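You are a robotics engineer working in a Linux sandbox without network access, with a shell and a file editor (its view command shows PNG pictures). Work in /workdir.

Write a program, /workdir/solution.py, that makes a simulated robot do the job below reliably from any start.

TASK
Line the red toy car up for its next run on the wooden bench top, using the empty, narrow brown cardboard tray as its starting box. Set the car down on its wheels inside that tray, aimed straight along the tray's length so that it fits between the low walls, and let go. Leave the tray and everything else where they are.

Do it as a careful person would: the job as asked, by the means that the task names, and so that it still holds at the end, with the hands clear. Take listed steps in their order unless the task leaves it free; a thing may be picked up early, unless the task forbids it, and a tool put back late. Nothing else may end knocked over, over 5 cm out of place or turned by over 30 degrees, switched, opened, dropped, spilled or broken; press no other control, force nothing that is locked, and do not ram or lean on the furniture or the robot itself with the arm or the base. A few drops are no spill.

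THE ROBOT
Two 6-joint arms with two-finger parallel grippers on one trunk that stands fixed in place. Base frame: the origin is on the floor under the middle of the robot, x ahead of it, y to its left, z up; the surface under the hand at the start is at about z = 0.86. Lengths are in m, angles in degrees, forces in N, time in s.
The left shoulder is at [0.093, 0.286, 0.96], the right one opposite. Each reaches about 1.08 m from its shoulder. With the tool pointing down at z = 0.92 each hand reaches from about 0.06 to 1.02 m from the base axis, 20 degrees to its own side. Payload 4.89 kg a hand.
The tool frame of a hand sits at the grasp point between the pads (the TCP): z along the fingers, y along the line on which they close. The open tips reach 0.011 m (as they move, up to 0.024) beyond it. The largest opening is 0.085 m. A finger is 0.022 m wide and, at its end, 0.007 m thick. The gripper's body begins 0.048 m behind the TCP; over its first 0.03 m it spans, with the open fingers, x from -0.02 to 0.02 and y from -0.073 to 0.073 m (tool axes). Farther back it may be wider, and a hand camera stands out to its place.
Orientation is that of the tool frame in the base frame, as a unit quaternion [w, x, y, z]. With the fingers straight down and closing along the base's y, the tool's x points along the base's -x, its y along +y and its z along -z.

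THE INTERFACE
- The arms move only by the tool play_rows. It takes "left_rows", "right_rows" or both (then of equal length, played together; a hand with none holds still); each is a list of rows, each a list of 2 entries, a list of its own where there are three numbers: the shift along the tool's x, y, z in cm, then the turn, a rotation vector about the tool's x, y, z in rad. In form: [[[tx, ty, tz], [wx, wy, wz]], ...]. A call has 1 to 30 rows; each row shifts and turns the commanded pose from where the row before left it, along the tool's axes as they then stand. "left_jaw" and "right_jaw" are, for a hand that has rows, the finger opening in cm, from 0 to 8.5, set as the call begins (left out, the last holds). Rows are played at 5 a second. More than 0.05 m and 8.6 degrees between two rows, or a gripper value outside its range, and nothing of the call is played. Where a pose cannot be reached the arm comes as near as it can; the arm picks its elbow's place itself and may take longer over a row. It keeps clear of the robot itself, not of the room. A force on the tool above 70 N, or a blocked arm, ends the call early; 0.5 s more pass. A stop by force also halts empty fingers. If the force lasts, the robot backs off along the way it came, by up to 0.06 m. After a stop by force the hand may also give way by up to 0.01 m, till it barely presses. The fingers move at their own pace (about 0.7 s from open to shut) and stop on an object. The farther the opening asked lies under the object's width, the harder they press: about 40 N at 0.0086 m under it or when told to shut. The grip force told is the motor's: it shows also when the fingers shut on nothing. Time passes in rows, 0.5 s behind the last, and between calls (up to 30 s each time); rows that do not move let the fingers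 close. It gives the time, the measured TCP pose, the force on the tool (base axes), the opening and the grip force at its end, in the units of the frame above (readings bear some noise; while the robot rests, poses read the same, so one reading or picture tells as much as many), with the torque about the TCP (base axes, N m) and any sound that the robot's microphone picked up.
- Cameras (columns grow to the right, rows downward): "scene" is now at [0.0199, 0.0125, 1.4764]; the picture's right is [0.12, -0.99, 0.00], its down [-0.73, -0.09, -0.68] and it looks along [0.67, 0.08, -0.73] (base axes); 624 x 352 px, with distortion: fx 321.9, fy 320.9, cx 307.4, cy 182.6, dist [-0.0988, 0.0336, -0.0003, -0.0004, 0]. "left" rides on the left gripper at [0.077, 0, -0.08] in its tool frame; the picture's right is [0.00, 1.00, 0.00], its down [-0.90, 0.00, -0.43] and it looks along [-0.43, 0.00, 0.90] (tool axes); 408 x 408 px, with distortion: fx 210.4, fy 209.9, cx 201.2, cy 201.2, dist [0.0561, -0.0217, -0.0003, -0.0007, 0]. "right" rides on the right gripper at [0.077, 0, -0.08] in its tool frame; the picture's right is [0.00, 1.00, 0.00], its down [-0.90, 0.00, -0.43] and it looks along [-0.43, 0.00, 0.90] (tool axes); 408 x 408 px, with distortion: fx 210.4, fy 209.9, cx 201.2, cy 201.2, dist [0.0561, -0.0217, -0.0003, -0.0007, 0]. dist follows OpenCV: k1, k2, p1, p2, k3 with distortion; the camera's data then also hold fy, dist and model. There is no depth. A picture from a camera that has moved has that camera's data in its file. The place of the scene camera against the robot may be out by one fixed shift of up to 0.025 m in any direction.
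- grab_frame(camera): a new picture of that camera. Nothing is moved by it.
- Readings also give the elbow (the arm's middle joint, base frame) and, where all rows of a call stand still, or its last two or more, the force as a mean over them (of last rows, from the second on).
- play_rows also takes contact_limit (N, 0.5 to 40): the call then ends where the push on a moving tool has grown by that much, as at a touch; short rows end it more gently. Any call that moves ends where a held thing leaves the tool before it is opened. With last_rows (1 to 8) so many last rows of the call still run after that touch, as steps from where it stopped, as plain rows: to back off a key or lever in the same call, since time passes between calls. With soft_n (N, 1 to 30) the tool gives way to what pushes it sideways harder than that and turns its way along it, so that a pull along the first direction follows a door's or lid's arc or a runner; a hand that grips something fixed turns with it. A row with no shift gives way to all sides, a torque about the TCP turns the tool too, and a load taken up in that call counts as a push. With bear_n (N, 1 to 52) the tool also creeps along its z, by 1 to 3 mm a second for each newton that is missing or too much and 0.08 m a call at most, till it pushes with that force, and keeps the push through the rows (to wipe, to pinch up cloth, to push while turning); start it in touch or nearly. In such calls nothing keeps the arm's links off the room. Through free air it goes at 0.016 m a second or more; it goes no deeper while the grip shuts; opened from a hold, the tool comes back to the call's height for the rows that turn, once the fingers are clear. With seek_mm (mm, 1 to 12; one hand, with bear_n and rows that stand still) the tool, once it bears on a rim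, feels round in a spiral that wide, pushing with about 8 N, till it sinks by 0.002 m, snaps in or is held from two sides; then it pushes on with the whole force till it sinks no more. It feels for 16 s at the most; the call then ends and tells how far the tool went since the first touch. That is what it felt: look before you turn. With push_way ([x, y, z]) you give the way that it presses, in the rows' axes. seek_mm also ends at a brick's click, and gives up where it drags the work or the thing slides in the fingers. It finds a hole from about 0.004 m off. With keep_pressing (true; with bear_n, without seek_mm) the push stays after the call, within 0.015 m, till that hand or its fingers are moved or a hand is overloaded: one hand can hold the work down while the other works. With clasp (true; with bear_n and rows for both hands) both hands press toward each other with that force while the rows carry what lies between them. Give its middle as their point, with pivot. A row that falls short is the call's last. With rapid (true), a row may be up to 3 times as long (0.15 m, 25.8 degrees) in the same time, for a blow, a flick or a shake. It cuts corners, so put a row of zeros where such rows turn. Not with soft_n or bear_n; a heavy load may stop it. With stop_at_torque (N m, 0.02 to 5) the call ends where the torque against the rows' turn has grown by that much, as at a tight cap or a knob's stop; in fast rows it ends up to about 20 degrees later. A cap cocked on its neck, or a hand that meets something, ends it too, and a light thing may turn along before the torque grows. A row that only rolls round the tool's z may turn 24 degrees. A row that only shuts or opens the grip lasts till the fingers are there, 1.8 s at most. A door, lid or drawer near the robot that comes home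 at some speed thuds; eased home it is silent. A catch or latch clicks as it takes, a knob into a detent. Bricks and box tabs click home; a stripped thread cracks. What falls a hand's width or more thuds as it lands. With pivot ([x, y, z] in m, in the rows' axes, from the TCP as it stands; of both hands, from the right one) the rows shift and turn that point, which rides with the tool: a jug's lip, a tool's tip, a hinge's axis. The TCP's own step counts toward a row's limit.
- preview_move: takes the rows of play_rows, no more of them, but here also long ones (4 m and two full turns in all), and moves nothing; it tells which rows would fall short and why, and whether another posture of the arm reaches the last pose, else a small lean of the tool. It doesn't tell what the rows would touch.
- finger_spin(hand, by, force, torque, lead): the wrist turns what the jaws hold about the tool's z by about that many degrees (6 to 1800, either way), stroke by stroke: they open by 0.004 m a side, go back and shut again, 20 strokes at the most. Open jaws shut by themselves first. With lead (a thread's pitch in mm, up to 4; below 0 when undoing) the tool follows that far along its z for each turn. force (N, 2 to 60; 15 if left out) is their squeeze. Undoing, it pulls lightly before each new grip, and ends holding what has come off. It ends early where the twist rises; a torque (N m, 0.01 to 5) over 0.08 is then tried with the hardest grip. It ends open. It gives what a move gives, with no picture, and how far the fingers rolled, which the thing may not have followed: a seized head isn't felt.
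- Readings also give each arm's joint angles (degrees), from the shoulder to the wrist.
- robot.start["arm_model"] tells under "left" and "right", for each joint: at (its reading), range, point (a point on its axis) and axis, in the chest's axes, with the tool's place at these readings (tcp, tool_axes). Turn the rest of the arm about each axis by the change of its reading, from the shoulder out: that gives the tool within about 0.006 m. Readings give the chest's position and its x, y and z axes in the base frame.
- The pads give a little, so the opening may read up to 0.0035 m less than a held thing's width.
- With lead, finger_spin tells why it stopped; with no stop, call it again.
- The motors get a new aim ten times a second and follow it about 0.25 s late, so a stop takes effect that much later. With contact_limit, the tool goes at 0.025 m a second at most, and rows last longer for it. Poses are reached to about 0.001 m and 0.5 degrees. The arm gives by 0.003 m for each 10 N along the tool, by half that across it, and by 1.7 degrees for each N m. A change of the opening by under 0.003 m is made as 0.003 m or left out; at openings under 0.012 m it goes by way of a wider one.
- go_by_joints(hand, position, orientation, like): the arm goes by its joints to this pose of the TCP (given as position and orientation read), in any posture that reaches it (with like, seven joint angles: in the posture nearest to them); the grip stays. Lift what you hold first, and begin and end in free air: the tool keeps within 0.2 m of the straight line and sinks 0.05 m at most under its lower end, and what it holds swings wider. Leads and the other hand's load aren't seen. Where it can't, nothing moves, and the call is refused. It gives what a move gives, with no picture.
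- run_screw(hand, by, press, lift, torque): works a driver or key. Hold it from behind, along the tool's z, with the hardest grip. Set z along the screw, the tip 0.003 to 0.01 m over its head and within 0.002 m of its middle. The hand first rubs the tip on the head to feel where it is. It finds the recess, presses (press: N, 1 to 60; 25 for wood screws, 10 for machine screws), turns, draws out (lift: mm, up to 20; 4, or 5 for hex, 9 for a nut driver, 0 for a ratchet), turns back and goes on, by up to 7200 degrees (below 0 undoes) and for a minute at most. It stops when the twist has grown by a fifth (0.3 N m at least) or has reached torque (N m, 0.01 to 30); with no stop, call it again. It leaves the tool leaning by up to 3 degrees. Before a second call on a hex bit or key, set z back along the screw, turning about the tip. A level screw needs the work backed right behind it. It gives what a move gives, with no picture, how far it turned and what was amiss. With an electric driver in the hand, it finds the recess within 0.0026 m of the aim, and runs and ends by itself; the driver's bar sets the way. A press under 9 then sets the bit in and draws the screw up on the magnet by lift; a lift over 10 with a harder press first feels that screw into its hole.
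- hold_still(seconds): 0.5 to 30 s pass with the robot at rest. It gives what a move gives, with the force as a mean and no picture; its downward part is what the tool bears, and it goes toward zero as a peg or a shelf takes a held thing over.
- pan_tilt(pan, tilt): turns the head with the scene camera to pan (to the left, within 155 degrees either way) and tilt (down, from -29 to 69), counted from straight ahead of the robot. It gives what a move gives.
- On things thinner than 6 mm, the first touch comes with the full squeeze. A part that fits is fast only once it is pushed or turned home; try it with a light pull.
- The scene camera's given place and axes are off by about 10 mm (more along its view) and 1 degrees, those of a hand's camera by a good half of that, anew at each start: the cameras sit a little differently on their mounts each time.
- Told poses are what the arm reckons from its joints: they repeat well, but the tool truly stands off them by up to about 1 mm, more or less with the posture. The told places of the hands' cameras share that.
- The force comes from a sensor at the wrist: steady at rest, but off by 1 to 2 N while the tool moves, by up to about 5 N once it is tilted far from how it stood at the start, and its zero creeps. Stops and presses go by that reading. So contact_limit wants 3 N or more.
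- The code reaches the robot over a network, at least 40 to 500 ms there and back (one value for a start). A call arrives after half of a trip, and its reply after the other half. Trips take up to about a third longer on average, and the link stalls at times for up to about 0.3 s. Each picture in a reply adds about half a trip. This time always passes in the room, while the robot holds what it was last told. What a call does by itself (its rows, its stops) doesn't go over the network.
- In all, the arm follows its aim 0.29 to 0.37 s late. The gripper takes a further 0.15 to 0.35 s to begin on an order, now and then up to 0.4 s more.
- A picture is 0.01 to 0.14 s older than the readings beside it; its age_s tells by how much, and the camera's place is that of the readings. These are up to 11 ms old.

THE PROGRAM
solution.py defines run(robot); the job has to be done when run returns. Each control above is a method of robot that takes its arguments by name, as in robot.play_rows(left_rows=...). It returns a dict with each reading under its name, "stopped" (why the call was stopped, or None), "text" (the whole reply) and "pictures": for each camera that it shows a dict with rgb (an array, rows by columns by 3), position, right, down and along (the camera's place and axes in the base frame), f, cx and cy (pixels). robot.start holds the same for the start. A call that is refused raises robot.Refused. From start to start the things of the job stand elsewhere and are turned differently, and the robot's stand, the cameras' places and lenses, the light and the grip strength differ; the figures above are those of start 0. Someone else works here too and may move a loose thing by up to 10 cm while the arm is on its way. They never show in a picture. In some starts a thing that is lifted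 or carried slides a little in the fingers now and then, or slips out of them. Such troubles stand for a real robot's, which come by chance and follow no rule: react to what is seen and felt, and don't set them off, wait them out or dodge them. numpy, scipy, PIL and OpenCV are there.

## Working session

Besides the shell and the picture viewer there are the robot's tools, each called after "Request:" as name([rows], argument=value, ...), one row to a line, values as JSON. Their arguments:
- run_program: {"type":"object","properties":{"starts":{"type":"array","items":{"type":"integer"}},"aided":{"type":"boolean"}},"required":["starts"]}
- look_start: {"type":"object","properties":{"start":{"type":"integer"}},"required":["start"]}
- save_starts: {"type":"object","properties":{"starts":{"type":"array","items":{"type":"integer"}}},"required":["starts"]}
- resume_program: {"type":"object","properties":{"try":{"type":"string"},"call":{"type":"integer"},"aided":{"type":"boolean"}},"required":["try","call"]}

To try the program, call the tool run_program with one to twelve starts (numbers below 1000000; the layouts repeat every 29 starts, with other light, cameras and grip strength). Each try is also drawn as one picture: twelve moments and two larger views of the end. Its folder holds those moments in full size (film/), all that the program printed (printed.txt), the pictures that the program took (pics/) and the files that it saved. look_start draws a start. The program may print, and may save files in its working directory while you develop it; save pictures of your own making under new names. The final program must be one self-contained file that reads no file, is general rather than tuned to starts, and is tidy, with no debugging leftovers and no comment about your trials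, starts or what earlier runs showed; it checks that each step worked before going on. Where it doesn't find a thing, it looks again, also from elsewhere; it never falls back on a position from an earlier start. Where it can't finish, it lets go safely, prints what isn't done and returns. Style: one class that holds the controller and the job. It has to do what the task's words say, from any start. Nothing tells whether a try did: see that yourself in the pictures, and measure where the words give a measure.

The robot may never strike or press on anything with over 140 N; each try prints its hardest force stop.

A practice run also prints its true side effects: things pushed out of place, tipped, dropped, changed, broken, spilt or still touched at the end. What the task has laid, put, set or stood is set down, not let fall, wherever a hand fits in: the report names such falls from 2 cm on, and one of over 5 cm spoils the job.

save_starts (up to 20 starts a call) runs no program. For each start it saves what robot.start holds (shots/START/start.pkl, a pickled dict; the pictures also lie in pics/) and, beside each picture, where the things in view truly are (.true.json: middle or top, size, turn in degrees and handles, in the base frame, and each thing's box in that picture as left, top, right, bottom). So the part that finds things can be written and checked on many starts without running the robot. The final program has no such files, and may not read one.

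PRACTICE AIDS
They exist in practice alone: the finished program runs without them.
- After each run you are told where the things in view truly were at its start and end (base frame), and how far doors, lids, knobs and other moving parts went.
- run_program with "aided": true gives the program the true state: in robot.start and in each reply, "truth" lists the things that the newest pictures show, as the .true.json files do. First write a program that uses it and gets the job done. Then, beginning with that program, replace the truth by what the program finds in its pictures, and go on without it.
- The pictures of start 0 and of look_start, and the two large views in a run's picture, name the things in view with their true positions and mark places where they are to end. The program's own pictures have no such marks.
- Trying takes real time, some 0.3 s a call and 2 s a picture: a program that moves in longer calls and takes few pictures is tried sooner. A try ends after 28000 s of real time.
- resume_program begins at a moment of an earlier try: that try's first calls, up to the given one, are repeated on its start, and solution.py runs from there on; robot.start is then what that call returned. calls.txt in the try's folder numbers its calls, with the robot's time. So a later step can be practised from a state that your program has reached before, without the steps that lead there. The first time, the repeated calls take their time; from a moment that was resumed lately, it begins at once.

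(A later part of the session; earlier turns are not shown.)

```bash
cd /workdir/dev && cat part_see.py
```

```text
    # ---------------------------------------------------------------- pictures

    def develop(self, camera, picture):
        """Keep a picture with its camera's model and the colour measures used on it."""
        rgb = picture["rgb"].astype(np.float32)
        red, green, blue = np.log(cv2.GaussianBlur(rgb, (0, 0), 0.7) + 12).transpose(2, 0, 1)
        tint = red - 2 * green + blue  # high for red, low for yellow, the same in shade
        shot = SimpleNamespace(
            camera=camera, told_eye=np.array(picture["position"]),
            told_axes=np.array([picture[key] for key in ("right", "down", "along")]),
            lens=np.array([[picture["f"], 0, picture["cx"]],
                           [0, picture.get("fy", picture["f"]), picture["cy"]], [0, 0, 1]]),
            dist=np.array(picture.get("dist", np.zeros(5)), float),
            light=np.log(rgb.mean(axis=2) + 8), tint=tint, warmth=red - blue,
            redness=np.minimum(tint - np.median(tint), 1.5 * (red - green)),
            car=None, jaws_open=camera != "scene" and self.state[camera + "_finger_gap"] > 0.084)
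        self.shots.append(shot)
        self.remount(shot)
        return shot

    def remount(self, shot):
        """Correct a picture's viewpoint by what is known of its camera's mount."""
        *shift, twist = self.mounts[shot.camera]
        shot.eye = shot.told_eye + shift @ shot.told_axes
        shot.axes = level_axes(twist).T @ shot.told_axes

    def calibrate(self, shot):
        """Find how a hand's camera sits on its mount, from the open fingertips it sees."""
        hand = shot.camera
        views = [s for s in self.shots if s.camera == hand and s.jaws_open]
        backdrop = np.mean([0.5 * s.warmth + s.light for s in views], axis=0)
        position, axes = self.tool_frame(hand)
        points, normals = [], []
        for (start, end, normal, count), side in itertools.product(FINGERTIP_EDGES, (-1, 1)):
            points += list(np.linspace(start, end, count) * [1, side, 1] / 1000)
            normals += [np.multiply(normal, [1, side, 1])] * count
        points = (position - shot.told_eye + points @ axes.T) @ shot.told_axes.T
        normals = normals @ axes.T @ shot.told_axes.T

        def contrast(shifts, twist, width):
            outside, inside = (
                self.sample(backdrop, self.pixels(
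                    shot, (points + step * normals - shifts[:, None] / 1000) @ level_axes(twist)))
                for step in (width, -width))
            return np.tanh((outside - inside) / 1.2).mean(axis=1)

        grid = np.mgrid[-15:16, -15:16, -32:33:2].reshape(3, -1).T
        first = np.r_[grid[np.argmax(contrast(grid, 0.0, 0.001))], 0.0]
        fit = minimize(lambda x: 0.004 * x[3] ** 2 - contrast(x[None, :3], x[3], 0.0005)[0], first,
                       method="Nelder-Mead",
                       options={"initial_simplex": first + 0.7 * np.eye(5, 4), "xatol": 0.03})
        self.mounts[hand] = fit.x / [1000, 1000, 1000, 1]
        for earlier in self.shots:
            self.remount(earlier)

    @staticmethod
    def pixels(shot, points):
        """Pixel coordinates of points in the camera's axes; far outside for those unseen."""
        x, y, z = np.moveaxis(points, -1, 0)
        x, y = x / np.maximum(z, 1e-3), y / np.maximum(z, 1e-3)
        k1, k2, p1, p2, k3 = shot.dist
        r2 = x * x + y * y
        gain = 1 + r2 * (k1 + r2 * (k2 + r2 * k3))
        uv = np.stack([x * gain + 2 * p1 * x * y + p2 * (r2 + 2 * x * x),
                       y * gain + 2 * p2 * x * y + p1 * (r2 + 2 * y * y)], axis=-1)
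        uv = uv * np.diag(shot.lens)[:2] + shot.lens[:2, 2]
        return np.where(((z > 1e-3) & (r2 < 2.6))[..., None], uv, -1000).astype(np.float32)

    def project(self, shot, points):
        return self.pixels(shot, (points - shot.eye) @ shot.axes.T)

    @staticmethod
    def rays(shot, pixels):
        flat = cv2.undistortPoints(np.array(pixels, float).reshape(-1, 1, 2), shot.lens, shot.dist)
        rays = np.c_[flat[:, 0], np.ones(len(flat))] @ shot.axes
        return rays / np.linalg.norm(rays, axis=1, keepdims=True)

    @staticmethod
    def sample(image, uv):
        return cv2.remap(image.astype(np.float32), uv, None, cv2.INTER_LINEAR)

    # ----------------------------------------------------------------- the car

    @staticmethod
    def profile_distances():
        """Signed distance to the car's side profile, on a 0.5 mm grid round its middle."""
        inside = np.zeros((401, 401), np.uint8)
        cv2.fillPoly(inside, [np.round(CAR_PROFILE * 2000 + 200).astype(np.int32)], 1)
        edge = ndimage.distance_transform_edt
        return (edge(1 - inside) - edge(inside) + inside) / 2000

    def miss_distances(self, eye, rays, car):
        """By how much each ray misses the car's body; below zero where it goes through."""
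        depth = (rays @ (car.middle - eye))[:, None] + np.linspace(-0.066, 0.066, 56)
        points = (eye - car.middle + depth[..., None] * rays[:, None]) @ car.axes
        cells = [points[..., 2] * 2000 + 200, points[..., 0] * 2000 + 200]
        bevel = 0.002
        a = ndimage.map_coordinates(self.profile, cells, order=1, mode="nearest") + bevel
        b = np.abs(points[..., 1]) - CAR_HALF_BODY + bevel
        distance = np.hypot(np.maximum(a, 0), np.maximum(b, 0)) + np.minimum(np.maximum(a, b), 0)
        return distance.min(axis=1) - bevel

    def car_mask(self, shot, car, wheels=False):
        """The pixels that the car covers."""
        mask = np.zeros(shot.light.shape, np.uint8)
        sides = (-CAR_HALF_BODY, CAR_HALF_BODY)
        parts = [[(x, y, z) for x, z in (a, b, (0, 0)) for y in sides]
                 for a, b in zip(CAR_PROFILE, np.roll(CAR_PROFILE, 1, axis=0))]
        for part in parts + (list(WHEELS) if wheels else []):
            uv = self.project(shot, car.middle + np.array(part) @ car.axes.T)
            uv = uv[uv[:, 0] > -1000]
            if len(uv) > 2:
                cv2.fillConvexPoly(mask, cv2.convexHull(np.round(uv).astype(np.int32)), 1)
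        return mask > 0

    @staticmethod
    def red_blobs(shot):
        """Masks of the red things in a picture, largest first."""
        red = (shot.redness > 0.36).astype(np.uint8)
        labels, count = ndimage.label(cv2.dilate(red, np.ones((5, 5))))
        labels *= red
        strong = np.bincount(labels[shot.redness > 0.55], minlength=count + 1)
        return [labels == k for k in np.argsort(-strong)[:8] if k and strong[k] >= 12]

    def fit_car(self, shot, blob, guess, slack):
        """Fit the body to a blob's outline.

        slack tells how far the pose may stray from the guess: along, across and up (m),
        then about those three ways (degrees). Zeros hold it fixed.
        """
        contours = cv2.findContours(blob.astype(np.uint8), cv2.RETR_EXTERNAL,
                                    cv2.CHAIN_APPROX_NONE)[0]
        outline = np.vstack(contours)[:, 0]
        outline = outline[((outline > 0) & (outline < np.array(blob.shape[::-1]) - 1)).all(axis=1)]
        eye, rays = shot.eye, self.rays(shot, outline[::len(outline) // 130 + 1])
        pixel = np.linalg.norm(guess.middle - eye) / shot.lens[0, 0]
        unit = max(pixel, 0.0007)
        slack, frame = np.array(slack, float), level_axes(yaw_of(guess.axes))

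        def moved(values):
            step = np.zeros(6)
            step[slack > 0] = values * slack[slack > 0]
            turn = Rotation.from_rotvec(frame @ step[3:], degrees=True).as_matrix()
            return SimpleNamespace(middle=guess.middle + frame @ step[:3], axes=turn @ guess.axes)

        def misses(values):
            return (self.miss_distances(eye, rays, moved(values)) + 0.5 * pixel) / unit

        def residuals(values, softness):
            # Wheels, fingers and glare cut into the outline, so misses inward count less.
            miss = misses(values)
            scale = softness * np.where(miss > 0, 2.0, 1.0)
            damped = np.sign(miss) * scale * np.sqrt(np.log1p((miss / scale) ** 2))
            return np.r_[damped * np.sqrt(60 / len(miss)), values]

        values = np.zeros(np.count_nonzero(slack))
        for softness in (5.0, 1.2):
            fit = least_squares(residuals, values, args=(softness,), max_nfev=15, ftol=1e-3)
            values = fit.x
        car = moved(values)
        body = self.car_mask(shot, car)
        car.cost, car.overlap = fit.cost, (body & blob).sum() / max((body | blob).sum(), 1)
        return car

    def blob_at_height(self, shot, blob, height):
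        """The place and the area of a blob, if it lies so high over the bench."""
        ray = self.rays(shot, np.argwhere(blob).mean(axis=0)[::-1])[0]
        depth = (BENCH_Z + height - shot.eye[2]) / min(ray[2], -1e-3)
        return (shot.eye + depth * ray,
                blob.sum() * (depth / shot.lens[0, 0]) ** 2 * (ray @ shot.axes[2]) ** 3)

    def fit_resting(self, shot, blob, place, roll, slack):
        """The best fit, at any yaw, of a car that lies rolled by so much about its length."""
        def overlap(guess):
            body = self.car_mask(shot, guess)
            return (body & blob).sum() / (body | blob).sum()

        def guess(yaw):
            return SimpleNamespace(middle=place, axes=turned("ZX", yaw, roll))

        yaw = max(range(0, 360, 15), key=lambda yaw: overlap(guess(yaw)))
        return min((self.fit_car(shot, blob, guess(yaw + turn), slack) for turn in (0, 180)),
                   key=lambda fit: fit.cost)

    def spot_car(self, shot, near=None):
        """The car where it rests, or None if it is not seen."""
        found = []
        for blob in self.red_blobs(shot):
            place, area = self.blob_at_height(shot, blob, 0.038)
            place[2] = BENCH_Z + CAR_HALF[2]
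            if (not 0.001 < area < 0.011 or np.linalg.norm(place[:2]) > 1.25
                    or (near is not None and np.linalg.norm(place - near) > 0.25)):
                continue
            close = shot.camera != "scene"
            car = self.fit_resting(shot, blob, place, 0, [0.03, 0.03, 0.004 * close, 0, 0, 30])
            if close and car.cost > GOOD_FIT:
                askew = min((self.fit_resting(shot, blob, place, roll, [0.03, 0.03, 0.008, 15, 10, 30])
                             for roll in (0, 100, -100, 180)), key=lambda fit: fit.cost)
                car = askew if askew.cost < 0.6 * car.cost else car
            car.middle[2] -= min(self.wheel_height(car), 0)
            found.append(car)
        return max((car for car in found if car.overlap > 0.35), key=lambda car: car.overlap,
                   default=None)

    # ---------------------------------------------------------------- the tray

    def match_rim(self, shot, hidden, guess, reach, yaws, scales, cell):
        """Search a picture, flattened onto the rim's plane, for the rim's four bright bands.

        The scale takes up the error in the camera's height. The result tells the share
        of the rim that is in view, and how clear that part is, from 0 to 1.
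        """
        eye = shot.eye
        origin = np.array([guess[0], guess[1], BENCH_Z + TRAY_HEIGHT])
        steps = round(reach / cell)
        half = steps + np.round((TRAY_HALF * max(scales) + 0.004) / cell).astype(int)
        u, v = np.mgrid[-half[0]:half[0] + 1, -half[1]:half[1] + 1] * cell
        grid = np.stack([u, v, 0 * u], axis=-1)
        straight = 2 * (TRAY_HALF - 0.011)
        width = max(0.0008, 0.7 * np.linalg.norm(origin - eye) / shot.lens[0, 0], cell) / cell
        edge = round(TRAY_WALL / 2 / cell)
        window = np.arange(-steps, steps + 1)
        nearness = -0.02 * (window[:, None] ** 2 + window ** 2) / steps ** 2
        best = None
        for yaw in guess[2] + yaws:
            axes = level_axes(yaw)
            uv = self.project(shot, origin + grid @ axes.T)
            light, seen = self.sample(shot.light, uv), self.sample(~hidden, uv) > 0.99
            walls = []
            for along, across in ((0, 1), (1, 0)):
                slope = ndimage.gaussian_filter1d(light, 0.7 * width, axis=across, order=1)
                valid = ndimage.minimum_filter1d(seen, 2 * round(edge + 2 * width) + 1, axis=across)
                slope = ndimage.uniform_filter1d(slope * valid, round(0.012 / cell), axis=along)
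                rise = np.arcsinh(slope * width / 0.015) / 3
                band = (np.roll(rise, edge, across) - np.roll(rise, -edge, across)) / 2
                length = round(straight[along] / cell) | 1
                share = straight[along] / straight.sum() / 2
                walls.append(share * ndimage.uniform_filter1d(
                    np.stack([band * valid, valid]), length, axis=along + 1))
            for scale in scales:
                du, dv = np.round((TRAY_HALF - TRAY_WALL / 2) * scale / cell).astype(int)
                total = sum(walls[k][:, half[0] + i - steps:half[0] + i + steps + 1,
                                     half[1] + j - steps:half[1] + j + steps + 1]
                            for k, i, j in ((0, 0, dv), (0, 0, -dv), (1, du, 0), (1, -du, 0)))
                merit = total[0] + nearness * 0.3 - 1.0 * (scale - 1) ** 2
                i, j = np.unravel_index(np.argmax(merit), merit.shape)
                if best is None or merit[i, j] > best.merit:
                    middle = origin + axes @ [window[i] * cell, window[j] * cell, 0]
                    best = SimpleNamespace(
                        merit=merit[i, j], pose=np.array([middle[0], middle[1], yaw]), scale=scale,
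                        shot=shot, doubt=0.0, seen=total[1, i, j],
                        clear=total[0, i, j] / max(total[1, i, j], 0.05))
        return best

    def fit_tray(self, shot, guess, reach, turn):
        """The tray's rim in a hand's picture, within reach (m) and turn (degrees) of a guess."""
        hidden = self.hidden_pixels(shot)
        rough = self.match_rim(shot, hidden, guess, reach, np.arange(-turn, turn + 0.1, 1.5),
                               np.arange(0.955, 1.05, 0.015), 0.002 if reach > 0.02 else 0.001)
        return self.match_rim(shot, hidden, rough.pose, 0.003, np.arange(-1.5, 1.6, 0.25),
                              rough.scale + np.arange(-0.02, 0.021, 0.005), 0.0004)

    def hidden_pixels(self, shot):
        """Where the gripper or the car covers a hand's picture."""
        dull = (shot.light < np.log(110)) & (shot.warmth < 0.2)
        dull[:round(0.55 * len(dull))] = False
        hidden = ndimage.binary_opening(dull, np.ones((5, 5))) | (shot.redness > 0.36)
        if shot.car is not None:
            hidden |= self.car_mask(shot, shot.car, wheels=True)
        return ndimage.binary_dilation(hidden, iterations=3)

    # --------------------------------------------------------------- the bench

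    def bench_view(self, shot, z):
        """A picture flattened onto the map and compared with the wood round the car."""
        uv = self.project(shot, np.dstack([MAP, np.full(MAP.shape[:2], z)]))
        hidden = self.hidden_pixels(shot) & (shot.camera != "scene")
        seen = self.sample(~hidden, uv) > 0.99
        light, tint, warmth = (self.sample(a, uv) for a in (shot.light, shot.tint, shot.warmth))
        near = seen & (np.linalg.norm(MAP - self.car.middle[:2], axis=-1) < 0.2)
        if near.sum() < 500:
            near = seen if seen.any() else ~seen
        near = near & (warmth >= np.percentile(warmth[near], 30))
        light, tint = light - np.median(light[near]), tint - np.median(tint[near])
        warmth = warmth / max(np.median(warmth[near]), 0.1)
        plain = seen & (np.abs(tint) < 0.2)
        wood = plain & (warmth > 0.55) & (warmth < 2.0)
        return SimpleNamespace(seen=seen, light=light, wood=wood,
                               glare=plain & ~wood & (light > 0) & (warmth > 0.2))

    def spot_trays(self, shot):
        """Brown, tray-sized patches that are darker than the bench on all sides, best first."""
        view = self.bench_view(shot, BENCH_Z + TRAY_HEIGHT / 2)
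        light = np.clip(view.light, -1.0, 0.4) * view.seen
        bench = ((view.wood | view.glare) & (view.light > -0.5)).astype(np.float32)
        offsets = np.moveaxis(np.mgrid[-26:27, -26:27], 0, -1) * CELL

        def mean(image, patch):
            return cv2.filter2D(image.astype(np.float32), -1, patch / patch.sum())

        yaws, merits = np.arange(0, 180, 5), []
        for yaw in yaws:
            local = offsets @ level_axes(yaw)[:2, :2]
            out = np.abs(local) - TRAY_HALF
            steps = []
            for axis, way in itertools.product((0, 1), (-1, 1)):
                side = (local[..., axis] * way > 0) & (out[..., 1 - axis] < -0.004)
                depth = out[..., axis]
                steps.append(mean(light, side & (depth > 0.010) & (depth < 0.025))
                             - mean(light, side & (depth > -0.015) & (depth < 0.004)))
            steps = np.tanh(np.array(steps) / 0.3)
            out = out.max(axis=-1)
            merits.append((steps.mean(axis=0) + steps.min(axis=0)) / 2 * mean(view.wood, out < 0) ** 2
                          * mean(bench, (out > 0.010) & (out < 0.030)))
        best, yaw = np.max(merits, axis=0), yaws[np.argmax(merits, axis=0)]
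        peaks = ((best == ndimage.maximum_filter(best, 31)) & (best > 0.12)
                 & (np.linalg.norm(MAP, axis=-1) < 1.15))
        return sorted(((best[i, j], np.r_[MAP[i, j], yaw[i, j]]) for i, j in np.argwhere(peaks)),
                      key=lambda found: -found[0])

    def map_obstacles(self):
        """Columns of points over whatever the hands' cameras never saw as bare bench.

        Their height is guessed from their width.
        """
        def square(size):
            return np.ones((size, size))

        wood = bare = seen = np.zeros(MAP.shape[:2], bool)
        for shot in self.shots:
            if shot.jaws_open and shot.eye[2] > BENCH_Z + 0.17:
                view = self.bench_view(shot, BENCH_Z)
                other = view.seen & ~view.wood & ~view.glare
                shine = view.glare & (ndimage.uniform_filter(1.0 * view.wood - other, 17) > -0.02)
                bare = bare | ndimage.binary_opening(view.wood | shine, square(3))
                wood, seen = wood | view.wood, seen | view.seen
        labels, _ = ndimage.label(ndimage.binary_opening(wood, square(5)))
        labels[labels != np.argmax(np.r_[0, np.bincount(labels.ravel())[1:]])] = 0
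        bench = np.zeros(bare.shape, np.uint8)
        if labels.any():
            cv2.fillConvexPoly(bench, cv2.convexHull(np.argwhere(labels.T).astype(np.int32)), 1)
        at_car = outside_box(MAP, self.car.middle[:2], yaw_of(self.car.axes), CAR_HALF[:2]) < 0.012
        at_tray = outside_box(MAP, self.tray.pose[:2], self.tray.pose[2], TRAY_HALF) < 0.012
        taken = ndimage.binary_opening(seen & ~bare & (bench > 0) & ~at_car & ~at_tray, square(5))
        taken = ndimage.binary_dilation(ndimage.binary_closing(taken, square(5)), iterations=2)
        self.bare = ndimage.binary_closing(wood | at_car, square(3)) & (bench > 0) & ~taken
        radius = ndimage.distance_transform_edt(ndimage.binary_fill_holes(taken)) * CELL
        height = taken * np.clip(3 * ndimage.maximum_filter(radius, 41) - 0.03, 0.05, 0.17)
        points = [(*place, BENCH_Z + z) for z in np.arange(0.02, 0.18, 0.02)
                  for place in MAP[::2, ::2][height[::2, ::2] > z - 0.01]]
        for place in self.spot_bottles():
            self.bare &= np.linalg.norm(MAP - place, axis=-1) > BOTTLE_RADIUS
            points += [place @ np.eye(2, 3) + level_axes(turn) @ [BOTTLE_RADIUS, 0, BENCH_Z + z]
                       for turn in range(0, 360, 30) for z in np.linspace(0.02, BOTTLE_HEIGHT, 12)]
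        self.obstacles = cKDTree(points) if points else None

    def spot_bottles(self):
        """Places of clear bottles, which the bench shines through, told by their blue caps."""
        for shot in self.shots:
            if not shot.jaws_open or shot.eye[2] < BENCH_Z + BOTTLE_HEIGHT + 0.05:
                continue
            blue = ((shot.warmth < np.percentile(shot.warmth, 10) - 0.22) & (shot.light > np.log(70))
                    & (shot.tint > shot.warmth - 0.25) & ~self.hidden_pixels(shot))
            labels, count = ndimage.label(ndimage.binary_opening(blue, np.ones((3, 3))))
            for cap in (labels == k for k in range(1, count + 1)):
                place, area = self.blob_at_height(shot, cap, BOTTLE_HEIGHT - 0.005)
                if 0.0005 < area < 0.003 and np.linalg.norm(place - shot.eye) < 0.45:
                    yield place[:2]

    def free_places(self):
        """Places near where the car stood that have room for it, each with that room's radius."""
        tray = self.tray
        bare = self.bare & (outside_box(MAP, tray.pose[:2], tray.pose[2], TRAY_HALF) > tray.doubt)
        places, room = MAP[::4, ::4], ndimage.distance_transform_edt(bare)[::4, ::4] * CELL
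        roomy = (room > 0.08) & (np.linalg.norm(places - self.picked_at, axis=-1) < 0.2)
        return zip(places[roomy], room[roomy])
```

```bash
cd /workdir/dev && cat build.py trace.py summ.py x_drop.py ed.py; python3 build.py dev; ls /workdir /workdir/tries 2>/dev/null | head -60
```

```text
import sys
R=lambda n:open('/workdir/dev/'+n).read()
src=R('part_head.py')+'\n'+R('part_helpers.py')+R('part_job.py')+R('part_move.py')+R('part_see.py')+'\ndef run(robot):\n    CarParker(robot).run()\n'
if len(sys.argv)>1: src+=R('trace.py')
if len(sys.argv)>2: src+=R(sys.argv[2])
open('/workdir/solution.py','w').write(src)


# ---- development tracing
import pickle, time
_out=[]; _log=[]
def _f(x):
    if isinstance(x,SimpleNamespace):
        d=vars(x)
        if 'rgb' in d or 'light' in d: return 'shot'
        if 'middle' in d: return f"car{np.round(x.middle,4)} yaw {yaw_of(x.axes):.1f} tilt {np.degrees(np.arccos(min(1,x.axes[2,2]))):.1f} cost {d.get('cost',0):.0f} ov {d.get('overlap',0):.2f}"
        if 'clear' in d: return f"tray{np.round(x.pose,4)} sc {x.scale:.3f} merit {x.merit:.2f} seen {x.seen:.2f} clear {x.clear:.2f}"
        if 'grip' in d: return f"plan {x.hand} cost {x.cost:.0f} {np.round(x.grip,3)} -> {x.heading:.0f}"
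    if isinstance(x,np.ndarray): return str(np.round(x,3))
    return str(x)
def _wrap(name,args=False):
    fn=getattr(CarParker,name)
    def w(self,*a,**k):
        r=fn(self,*a,**k)
        _out.append(f"{self.state['time']:6.1f} {name}({', '.join(map(_f,a[args:])) if args is not False else ''}) {_f(r)}")
        return r
    setattr(CarParker,name,w)
for n in ('spot_car','refit_car','plan_grip','tray_has_moved','touch_down','is_parked','sight_car','carry_aside','let_go'): _wrap(n)
_wrap('fit_tray',2)
_poses=[]
_follow=CarParker.follow
def _fol(self,hand,poses,**o):
    _poses.append((hand,np.vstack([self.pose(hand),poses]),self.held is not None,len(_log)))
    return _follow(self,hand,poses,**o)
CarParker.follow=_fol
class _Proxy:
    def __init__(s,r): s.r=r; s.start=r.start; s.Refused=r.Refused; s.last=r.start
    def __getattr__(s,n):
        fn=getattr(s.r,n)
        def w(**k):
            o=fn(**k)
            if n=='grab_frame':
                _log.append(dict(cam=k['camera'],pic=o['pictures'][k['camera']],truth=o.get('truth'),state={a:b for a,b in s.last.items() if a not in('pictures','truth','text')}))
                _out.append(f"       pic {len(_log)-1} {k['camera']} "+' '.join(f"TRUE {t['name']} {t.get('top',t.get('centre'))} {t['yaw']} {t.get('tilt','')}" for t in o.get('truth') or [] if t['name']=='toy car' or (t['name']=='egg tray' and 'top' in t)))
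            else:
                s.last=o
                if o.get('stopped'): _out.append(f"{o['time']:6.1f} STOP {o['stopped'][:90]}")
            return o
        return w
def run(robot):
    np.set_printoptions(suppress=True,linewidth=200)
    j=CarParker(_Proxy(robot))
    try: _go(j)
    finally:
        open('trace.txt','w').write('\n'.join(_out)+'\n'); pickle.dump(dict(start={k:v for k,v in robot.start.items()},log=_log,poses=_poses),open('log.pkl','wb'))
def _go(j): j.run()
import pickle,numpy as np,sys,glob,re
for f in sorted(glob.glob(f'/workdir/runs/{sys.argv[1]}_start*'),key=lambda s:int(s.split('start')[1])):
    try: d=pickle.load(open(f+'/log.pkl','rb'))
    except Exception as e: print(f,'nolog'); continue
    tr=open(f+'/trace.txt').read()
    first={};moved=set();sl=[];gripped=False;out=[]
    for i,l in enumerate(d['log']):
        s=l['state']
        hand=l['cam']
        if hand!='scene' and s[hand+'_finger_gap']<0.05: gripped=True
        for t in l['truth'] or []:
            if 'centre' not in t or t['name'] in('sugar cube',): continue
            if t['name']=='toy car' and gripped:
                if hand!='scene' and 0.03<s[hand+'_finger_gap']<0.05: sl.append(round((s[hand+'_position'][2]-t['centre'][2])*1000))
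                continue
            p=np.array(t['centre']); q=first.setdefault(t['name'],p)
            if np.linalg.norm(p-q)>0.004 and t['name'] in ('toy car','egg tray','rubber duck','sponge','egg boiler','kitchen scale','bottle of boiled water') and t['name'] not in moved:
                moved.add(t['name']); out.append(f"MOVED {t['name']} pic{i} {np.round(p-q,3)}")
    cl=[float(x) for x in re.findall(r'fit_tray\(0.012, 3.*clear ([\d.-]+)',tr)]
    cl2=[float(x) for x in re.findall(r'fit_tray\(0.(?:12|03),.*clear ([\d.-]+)',tr)]
    co=[int(x) for x in re.findall(r'spot_car.*cost (\d+)',tr)]
    ov=[float(x) for x in re.findall(r'refit_car.*ov ([\d.]+)',tr)]
    print(f.split('/')[-1],'pics',len(d['log']),'hang',sl and (sl[0],max(sl)),'clr',cl,cl2,'spotcost',max(co or [0]),'minov',min(ov or [1]),'corr',tr.count('tray_has_moved() True'),*out)
    if 'poses' in d:
        import importlib.util
        if 'S' not in globals():
            spec=importlib.util.spec_from_file_location('sol','/workdir/solution.py'); S=importlib.util.module_from_spec(spec); spec.loader.exec_module(S)
        T={}
        for tt in [d['start'].get('truth')]+[l['truth'] for l in d['log']]:
            for t in tt or []:
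                if 'centre' in t: T.setdefault(t['name'],np.array(t['centre'][:2]))
        if 'egg boiler lid' not in T: continue
        B=T['egg boiler lid']
        obs={'boiler':[(B,0.09,0.99),(B,0.045,1.03),(B+[-0.06,0.077],0.025,0.90)],'bottle':[(B+[0.232,0.08],0.03,0.99),(B+[0.232,0.08],0.018,1.022)],'duck':[(T.get('rubber duck',B*0),0.042,0.935)],'sugar':[(B+[0.366,0.186],0.07,0.885)],'bowl':[(B+[0.416,0.433],0.07,0.92)]}
        def cyl(p,c,r,z1):
            dd=np.linalg.norm(p[...,:2]-c,axis=-1)-r; h=p[...,2]-z1
            return np.hypot(np.maximum(dd,0),np.maximum(h,0))+np.minimum(np.maximum(dd,h),0)
        res={}; J=S.CarParker.__new__(S.CarParker); J.arm_bases={'left':np.array([.06,.42,.96]),'right':np.array([.06,-.42,.96])}
        for hand,P,held,k in d['poses']:
            b=P[:,None,:3]+np.einsum('pij,bj->pbi',S.tool_axes(P),S.HAND_BALLS[:,:3]); r=S.HAND_BALLS[:,3]
            b=np.concatenate([b,J.link_points(hand,P).transpose(1,0,2)],1); r=np.r_[r,[0.055]*5]
            if held:
                e=np.stack([P[:,:3]+x*S.level_axes(P[:,3])[...,0]-[0,0,0.02] for x in(-.035,.035)],1); b=np.concatenate([b,e],1); r=np.r_[r,0.035,0.035]
            for n,cs in obs.items():
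                g=min((cyl(b,*c)-r).min() for c in cs)
                if g<res.get(n,(9,))[0]: res[n]=(g,k)
        print('      clear',' '.join(f"{n} {g*1000:.0f}@{k}" for n,(g,k) in res.items() if g<0.05), re.findall(r'plan (\w+ cost [-\d]+) \[[^\]]*?([-\d.]+ +[-\d.]+ +[-\d.]+) *\]',tr)[-1])

def _go(j):
    rng=np.random.default_rng(int(j.state['pictures']['scene']['rgb'].sum()))
    lim=rng.uniform(-0.036,0.01); done=[]
    orig=j.follow
    def follow(hand,poses,**o):
        if not done and j.held is not None and j.tray_distance(j.car)<lim+0.012 and np.linalg.norm(poses[-1][:2]-j.pose(hand)[:2])>0.008:
            done.append(1); _out.append('DROP'); 
            orig(hand,poses,**{hand+'_jaw':4.6}); j.set_jaws(0.0); return True
        return orig(hand,poses,**o)
    j.follow=follow
    j.run()
def sub(fn,a,b):
    fn='/workdir/dev/'+fn; s=open(fn).read(); assert s.count(a)==1,(fn,a,s.count(a)); open(fn,'w').write(s.replace(a,b))
def cut(fn,start,end,new):
    fn='/workdir/dev/'+fn; s=open(fn).read(); i=s.index(start); j=s.index(end,i) if end else len(s); open(fn,'w').write(s[:i]+new+s[j:])
J,M,S,H='part_job.py','part_move.py','part_see.py','part_head.py'
/workdir:
dev
pics
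runs
shots
solution.py
start0
```

Request:
run_program(starts=[44,55,56,57,60,64,69,51], aided=true)

```text
start 44: the program ran to its end; ended at 137 s after 82 calls; force stops 0; side effects: none; picture: runs/012_start44/film.png
truly, at the start (base frame, m): toy car middle [0.974, -0.098, 0.891], turned -106.0 degrees; egg tray top [0.828, 0.155, 0.864], turned -110.0 degrees; sponge middle [0.61, -0.2, 0.876]; rubber duck middle [0.627, -0.005, 0.898], turned 135.0 degrees; egg boiler lid middle [0.813, -0.262, 0.974], turned to -0.0 degrees (shut 0.0, open 105.0); egg boiler start button middle [0.753, -0.185, 0.894], slid to -0.0 (shut 0.0, open 0.002); egg tray middle [0.828, 0.155, 0.871], turned -110.0 degrees; egg boiler middle [0.813, -0.262, 0.897], turned -135.0 degrees
truly, at the end (base frame, m): toy car middle [0.829, 0.156, 0.895], turned -110.0 degrees; egg tray top [0.828, 0.155, 0.864], turned -110.0 degrees; egg tray middle [0.828, 0.155, 0.871], turned -110.0 degrees; rubber duck middle [0.627, -0.005, 0.898], turned 135.0 degrees; egg boiler start button middle [0.753, -0.185, 0.894], slid to -0.0 (shut 0.0, open 0.002); lid middle [1.045, -0.182, 1.013], turned -135.0 degrees; egg boiler lid middle [0.813, -0.262, 0.974], turned to -0.0 degrees (shut 0.0, open 105.0); bottle of boiled water middle [1.045, -0.182, 0.939], turned -135.0 degrees; right bench top drawer middle [0.727, -0.083, 0.704], slid to 0.0 (shut 0.0, open 0.52); sponge middle [0.61, -0.2, 0.876]; egg boiler middle [0.813, -0.262, 0.897], turned -135.0 degrees; sugar cube middle [1.128, -0.083, 0.87], turned -140.0 degrees; sugar cube middle [1.148, -0.062, 0.87], turned -135.0 degrees; sugar cube middle [1.168, -0.039, 0.87], turned -139.0 degrees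; sugar cube middle [1.146, -0.1, 0.87], turned -134.0 degrees; sugar cube middle [1.166, -0.078, 0.87], turned -133.0 degrees
truly, parts that move: egg boiler lid turns from 0 (shut) to 105 (open) degrees: -0 at the start, -0 to -0 on the way, -0 at the end; egg boiler start button slides from 0 (shut) to 2 (open) mm: -0 at the start, -0 to -0 on the way, -0 at the end; right bench top drawer slides from 0 (shut) to 520 (open) mm: 0 at the start, 0 to 0 on the way, 0 at the end; buckwheat dispenser crank turns from 0 (shut) to 360 (open) degrees: 0 at the start, 0 to 0 on the way, 0 at the end; kitchen scale tare button slides from 0 (shut) to 2 (open) mm: -0 at the start, -0 to -0 on the way, -0 at the end
Setback: the car slid to the fingertips and has to be gripped anew
Setback: stopped in row 4 (left hand): the held thing left the tool; the commanded pose is now the measured one
Done: the car stands on its wheels in the tray, along its length.

start 55: the program ran to its end; ended at 109 s after 66 calls; force stops 0; side effects: none; picture: runs/012_start55/film.png
truly, at the start (base frame, m): toy car middle [0.937, -0.025, 0.891], turned 53.0 degrees; egg tray top [0.801, 0.203, 0.864], turned 160.0 degrees; sponge middle [0.61, -0.2, 0.876]; rubber duck middle [0.624, -0.002, 0.898], turned 135.0 degrees; egg boiler lid middle [0.813, -0.262, 0.974], turned to -0.0 degrees (shut 0.0, open 105.0); egg boiler start button middle [0.753, -0.185, 0.894], slid to -0.0 (shut 0.0, open 0.002); egg tray middle [0.801, 0.203, 0.871], turned 160.0 degrees; egg boiler middle [0.813, -0.262, 0.897], turned -135.0 degrees
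truly, at the end (base frame, m): toy car middle [0.798, 0.203, 0.895], turned -19.0 degrees; egg tray middle [0.801, 0.203, 0.871], turned 160.0 degrees; rubber duck middle [0.624, -0.002, 0.898], turned 135.0 degrees; kitchen scale middle [1.117, 0.382, 0.869], turned 135.0 degrees; sponge middle [0.61, -0.2, 0.876]
truly, parts that move: egg boiler lid turns from 0 (shut) to 105 (open) degrees: -0 at the start, -0 to -0 on the way, -0 at the end; egg boiler start button slides from 0 (shut) to 2 (open) mm: -0 at the start, -0 to -0 on the way, -0 at the end; right bench top drawer slides from 0 (shut) to 520 (open) mm: 0 at the start, 0 to 0 on the way, 0 at the end; buckwheat dispenser crank turns from 0 (shut) to 360 (open) degrees: 0 at the start, 0 to 0 on the way, 0 at the end
Setback: the car slid to the fingertips and has to be gripped anew
Done: the car stands on its wheels in the tray, along its length.

start 56: the program ran to its end; ended at 66 s after 38 calls; force stops 0; side effects: none; picture: runs/012_start56/film.png
truly, at the start (base frame, m): toy car middle [0.84, 0.057, 0.891], turned 58.0 degrees; egg tray top [0.733, 0.188, 0.864], turned -112.0 degrees; rubber duck middle [0.597, 0.025, 0.898], turned 135.0 degrees; egg tray middle [0.733, 0.188, 0.871], turned -112.0 degrees; sponge middle [0.646, -0.235, 0.876]
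truly, at the end (base frame, m): toy car middle [0.733, 0.187, 0.895], turned 67.0 degrees; egg tray top [0.733, 0.188, 0.864], turned -112.0 degrees; egg tray middle [0.733, 0.188, 0.871], turned -112.0 degrees; rubber duck middle [0.597, 0.025, 0.898], turned 135.0 degrees; sponge middle [0.646, -0.235, 0.876]
truly, parts that move: egg boiler start button slides from 0 (shut) to 2 (open) mm: -0 at the start, -0 to -0 on the way, -0 at the end; egg boiler lid turns from 0 (shut) to 105 (open) degrees: -0 at the start, -0 to -0 on the way, -0 at the end; right bench top drawer slides from 0 (shut) to 520 (open) mm: 0 at the start, 0 to 0 on the way, 0 at the end
Done: the car stands on its wheels in the tray, along its length.

start 57: the program ran to its end; ended at 78 s after 43 calls; force stops 0; side effects: none; picture: runs/012_start57/film.png
truly, at the start (base frame, m): toy car middle [0.902, -0.055, 0.891], turned 102.0 degrees; egg tray top [0.757, 0.186, 0.864], turned 172.0 degrees; rubber duck middle [0.602, 0.02, 0.898], turned 135.0 degrees; egg tray middle [0.757, 0.186, 0.871], turned 172.0 degrees; sponge middle [0.646, -0.235, 0.876]
truly, at the end (base frame, m): toy car middle [0.759, 0.186, 0.895], turned -7.0 degrees; egg tray middle [0.757, 0.186, 0.871], turned 172.0 degrees; rubber duck middle [0.602, 0.02, 0.898], turned 135.0 degrees; sponge middle [0.646, -0.235, 0.876]
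truly, parts that move: egg boiler start button slides from 0 (shut) to 2 (open) mm: -0 at the start, -0 to -0 on the way, -0 at the end; egg boiler lid turns from 0 (shut) to 105 (open) degrees: -0 at the start, -0 to -0 on the way, -0 at the end; right bench top drawer slides from 0 (shut) to 520 (open) mm: 0 at the start, 0 to 0 on the way, 0 at the end
Done: the car stands on its wheels in the tray, along its length.

start 60: the program ran to its end; ended at 62 s after 38 calls; force stops 0; side effects: none; picture: runs/012_start60/film.png
truly, at the start (base frame, m): toy car middle [0.959, -0.071, 0.891], turned 67.0 degrees; egg tray top [0.812, 0.144, 0.864], turned -129.0 degrees; sponge middle [0.61, -0.2, 0.876]; egg boiler start button middle [0.753, -0.185, 0.894], slid to -0.0 (shut 0.0, open 0.002); egg boiler lid middle [0.813, -0.262, 0.974], turned to -0.0 degrees (shut 0.0, open 105.0); rubber duck middle [0.61, 0.012, 0.898], turned 135.0 degrees; egg boiler middle [0.813, -0.262, 0.897], turned -135.0 degrees; egg tray middle [0.812, 0.144, 0.871], turned -129.0 degrees
truly, at the end (base frame, m): toy car middle [0.812, 0.143, 0.895], turned 51.0 degrees; egg tray top [0.812, 0.144, 0.864], turned -129.0 degrees; egg tray middle [0.812, 0.144, 0.871], turned -129.0 degrees; rubber duck middle [0.61, 0.012, 0.898], turned 135.0 degrees; egg boiler start button middle [0.753, -0.185, 0.894], slid to -0.0 (shut 0.0, open 0.002); egg boiler lid middle [0.813, -0.262, 0.974], turned to -0.0 degrees (shut 0.0, open 105.0); sponge middle [0.61, -0.2, 0.876]; right bench top drawer middle [0.727, -0.083, 0.704], slid to 0.0 (shut 0.0, open 0.52); lid middle [1.045, -0.182, 1.013], turned -135.0 degrees; egg boiler middle [0.813, -0.262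, 0.897], turned -135.0 degrees; bottle of boiled water middle [1.045, -0.182, 0.939], turned -135.0 degrees; sugar cube middle [1.128, -0.083, 0.87], turned -140.0 degrees; sugar cube middle [1.148, -0.062, 0.87], turned -135.0 degrees; sugar cube middle [1.168, -0.039, 0.87], turned -139.0 degrees
truly, parts that move: egg boiler start button slides from 0 (shut) to 2 (open) mm: -0 at the start, -0 to -0 on the way, -0 at the end; egg boiler lid turns from 0 (shut) to 105 (open) degrees: -0 at the start, -0 to -0 on the way, -0 at the end; right bench top drawer slides from 0 (shut) to 520 (open) mm: 0 at the start, 0 to 0 on the way, 0 at the end
Done: the car stands on its wheels in the tray, along its length.

start 64: the program ran to its end; ended at 115 s after 78 calls; force stops 0; side effects: none; picture: runs/012_start64/film.png
truly, at the start (base frame, m): toy car middle [0.984, -0.013, 0.891], turned 17.0 degrees; egg tray top [0.876, 0.112, 0.864], turned 25.0 degrees; sponge middle [0.61, -0.2, 0.876]; egg boiler lid middle [0.813, -0.262, 0.974], turned to -0.0 degrees (shut 0.0, open 105.0); egg boiler start button middle [0.753, -0.185, 0.894], slid to -0.0 (shut 0.0, open 0.002); rubber duck middle [0.689, -0.067, 0.898], turned 135.0 degrees; egg boiler middle [0.813, -0.262, 0.897], turned -135.0 degrees; egg boiler plug middle [0.899, -0.489, 1.03], turned -135.0 degrees; egg boiler cord middle [0.89, -0.44, 0.899]; right bench top drawer middle [0.727, -0.083, 0.704], slid to 0.0 (shut 0.0, open 0.52); lid middle [1.045, -0.182, 1.013], turned -135.0 degrees
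truly, at the end (base frame, m): toy car middle [0.877, 0.113, 0.895], turned 26.0 degrees; egg tray middle [0.876, 0.112, 0.871], turned 26.0 degrees; rubber duck middle [0.689, -0.067, 0.898], turned 135.0 degrees; lid middle [1.045, -0.182, 1.013], turned -135.0 degrees; egg boiler lid middle [0.813, -0.262, 0.974], turned to -0.0 degrees (shut 0.0, open 105.0); bottle of boiled water middle [1.045, -0.182, 0.939], turned -135.0 degrees; egg boiler middle [0.813, -0.262, 0.897], turned -135.0 degrees; sugar cube middle [1.128, -0.083, 0.87], turned -140.0 degrees; right bench top drawer middle [0.727, -0.083, 0.704], slid to 0.0 (shut 0.0, open 0.52); sponge middle [0.61, -0.2, 0.876]; sugar cube middle [1.148, -0.062, 0.87], turned -135.0 degrees; sugar cube middle [1.168, -0.039, 0.87], turned -139.0 degrees; sugar cube middle [1.146, -0.1, 0.87], turned -134.0 degrees; sugar cube middle [1.166, -0.078, 0.87], turned -133.0 degrees; sugar cube middle [1.191, -0.02, 0.87], turned -129.0 degrees; sugar cube middle [1.188, -0.058, 0.87], turned -131.0 degrees
truly, parts that move: egg boiler lid turns from 0 (shut) to 105 (open) degrees: -0 at the start, -0 to -0 on the way, -0 at the end; egg boiler start button slides from 0 (shut) to 2 (open) mm: -0 at the start, -0 to -0 on the way, -0 at the end; right bench top drawer slides from 0 (shut) to 520 (open) mm: 0 at the start, 0 to 0 on the way, 0 at the end; buckwheat dispenser crank turns from 0 (shut) to 360 (open) degrees: 0 at the start, 0 to 0 on the way, 0 at the end
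Setback: the tray is no longer where it was
Done: the car stands on its wheels in the tray, along its length.

start 69: the program ran to its end; ended at 61 s after 38 calls; force stops 0; side effects: none; picture: runs/012_start69/film.png
truly, at the start (base frame, m): toy car middle [0.952, -0.098, 0.891], turned 169.0 degrees; egg tray top [0.858, 0.045, 0.864], turned -114.0 degrees; sponge middle [0.61, -0.2, 0.876]; egg boiler lid middle [0.813, -0.262, 0.974], turned to -0.0 degrees (shut 0.0, open 105.0); egg boiler start button middle [0.753, -0.185, 0.894], slid to -0.0 (shut 0.0, open 0.002); rubber duck middle [0.699, -0.077, 0.898], turned 135.0 degrees; egg boiler middle [0.813, -0.262, 0.897], turned -135.0 degrees
truly, at the end (base frame, m): toy car middle [0.857, 0.047, 0.895], turned -113.0 degrees; egg tray top [0.858, 0.045, 0.864], turned -114.0 degrees; egg tray middle [0.858, 0.045, 0.871], turned -114.0 degrees; rubber duck middle [0.699, -0.077, 0.898], turned 135.0 degrees; egg boiler start button middle [0.753, -0.185, 0.894], slid to -0.0 (shut 0.0, open 0.002); lid middle [1.045, -0.182, 1.013], turned -135.0 degrees; egg boiler lid middle [0.813, -0.262, 0.974], turned to -0.0 degrees (shut 0.0, open 105.0); bottle of boiled water middle [1.045, -0.182, 0.939], turned -135.0 degrees; egg boiler middle [0.813, -0.262, 0.897], turned -135.0 degrees; sugar cube middle [1.128, -0.083, 0.87], turned -140.0 degrees; sponge middle [0.61, -0.2, 0.876]; sugar cube middle [1.146, -0.1, 0.87], turned -134.0 degrees; right bench top drawer middle [0.727, -0.083, 0.704], slid to 0.0 (shut 0.0, open 0.52); sugar cube middle [1.166, -0.078, 0.87], turned -133.0 degrees; sugar cube middle [1.164, -0.118, 0.87], turned -135.0 degrees; sugar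 box middle [1.179, -0.076, 0.87], turned -135.0 degrees
truly, parts that move: egg boiler lid turns from 0 (shut) to 105 (open) degrees: -0 at the start, -0 to -0 on the way, -0 at the end; egg boiler start button slides from 0 (shut) to 2 (open) mm: -0 at the start, -0 to -0 on the way, -0 at the end; right bench top drawer slides from 0 (shut) to 520 (open) mm: 0 at the start, 0 to 0 on the way, 0 at the end
Done: the car stands on its wheels in the tray, along its length.

start 51: the program ran to its end; ended at 129 s after 87 calls; force stops 0; side effects: none; picture: runs/012_start51/film.png
truly, at the start (base frame, m): toy car middle [0.938, -0.025, 0.891], turned -89.0 degrees; egg tray top [0.81, 0.16, 0.864], turned 144.0 degrees; sponge middle [0.61, -0.2, 0.876]; egg boiler lid middle [0.813, -0.262, 0.974], turned to -0.0 degrees (shut 0.0, open 105.0); egg tray middle [0.81, 0.16, 0.871], turned 144.0 degrees; egg boiler start button middle [0.753, -0.185, 0.894], slid to -0.0 (shut 0.0, open 0.002); rubber duck middle [0.691, -0.069, 0.898], turned 135.0 degrees; egg boiler middle [0.813, -0.262, 0.897], turned -135.0 degrees
truly, at the end (base frame, m): toy car middle [0.812, 0.16, 0.895], turned -36.0 degrees; egg tray top [0.81, 0.16, 0.864], turned 144.0 degrees; egg tray middle [0.81, 0.16, 0.871], turned 144.0 degrees; rubber duck middle [0.691, -0.069, 0.898], turned 135.0 degrees; kitchen scale middle [1.117, 0.382, 0.869], turned 135.0 degrees; right bench top drawer middle [0.727, -0.083, 0.704], slid to 0.0 (shut 0.0, open 0.52); sponge middle [0.61, -0.2, 0.876]
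truly, parts that move: egg boiler lid turns from 0 (shut) to 105 (open) degrees: -0 at the start, -0 to -0 on the way, -0 at the end; egg boiler start button slides from 0 (shut) to 2 (open) mm: -0 at the start, -0 to -0 on the way, -0 at the end; right bench top drawer slides from 0 (shut) to 520 (open) mm: 0 at the start, 0 to 0 on the way, 0 at the end; buckwheat dispenser crank turns from 0 (shut) to 360 (open) degrees: 0 at the start, 0 to 0 on the way, 0 at the end
Setback: stopped in row 3 (left hand): the held thing left the tool; the commanded pose is now the measured one
Setback: stopped in row 4 (left hand): the held thing left the tool; the commanded pose is now the measured one
Done: the car stands on its wheels in the tray, along its length.
```

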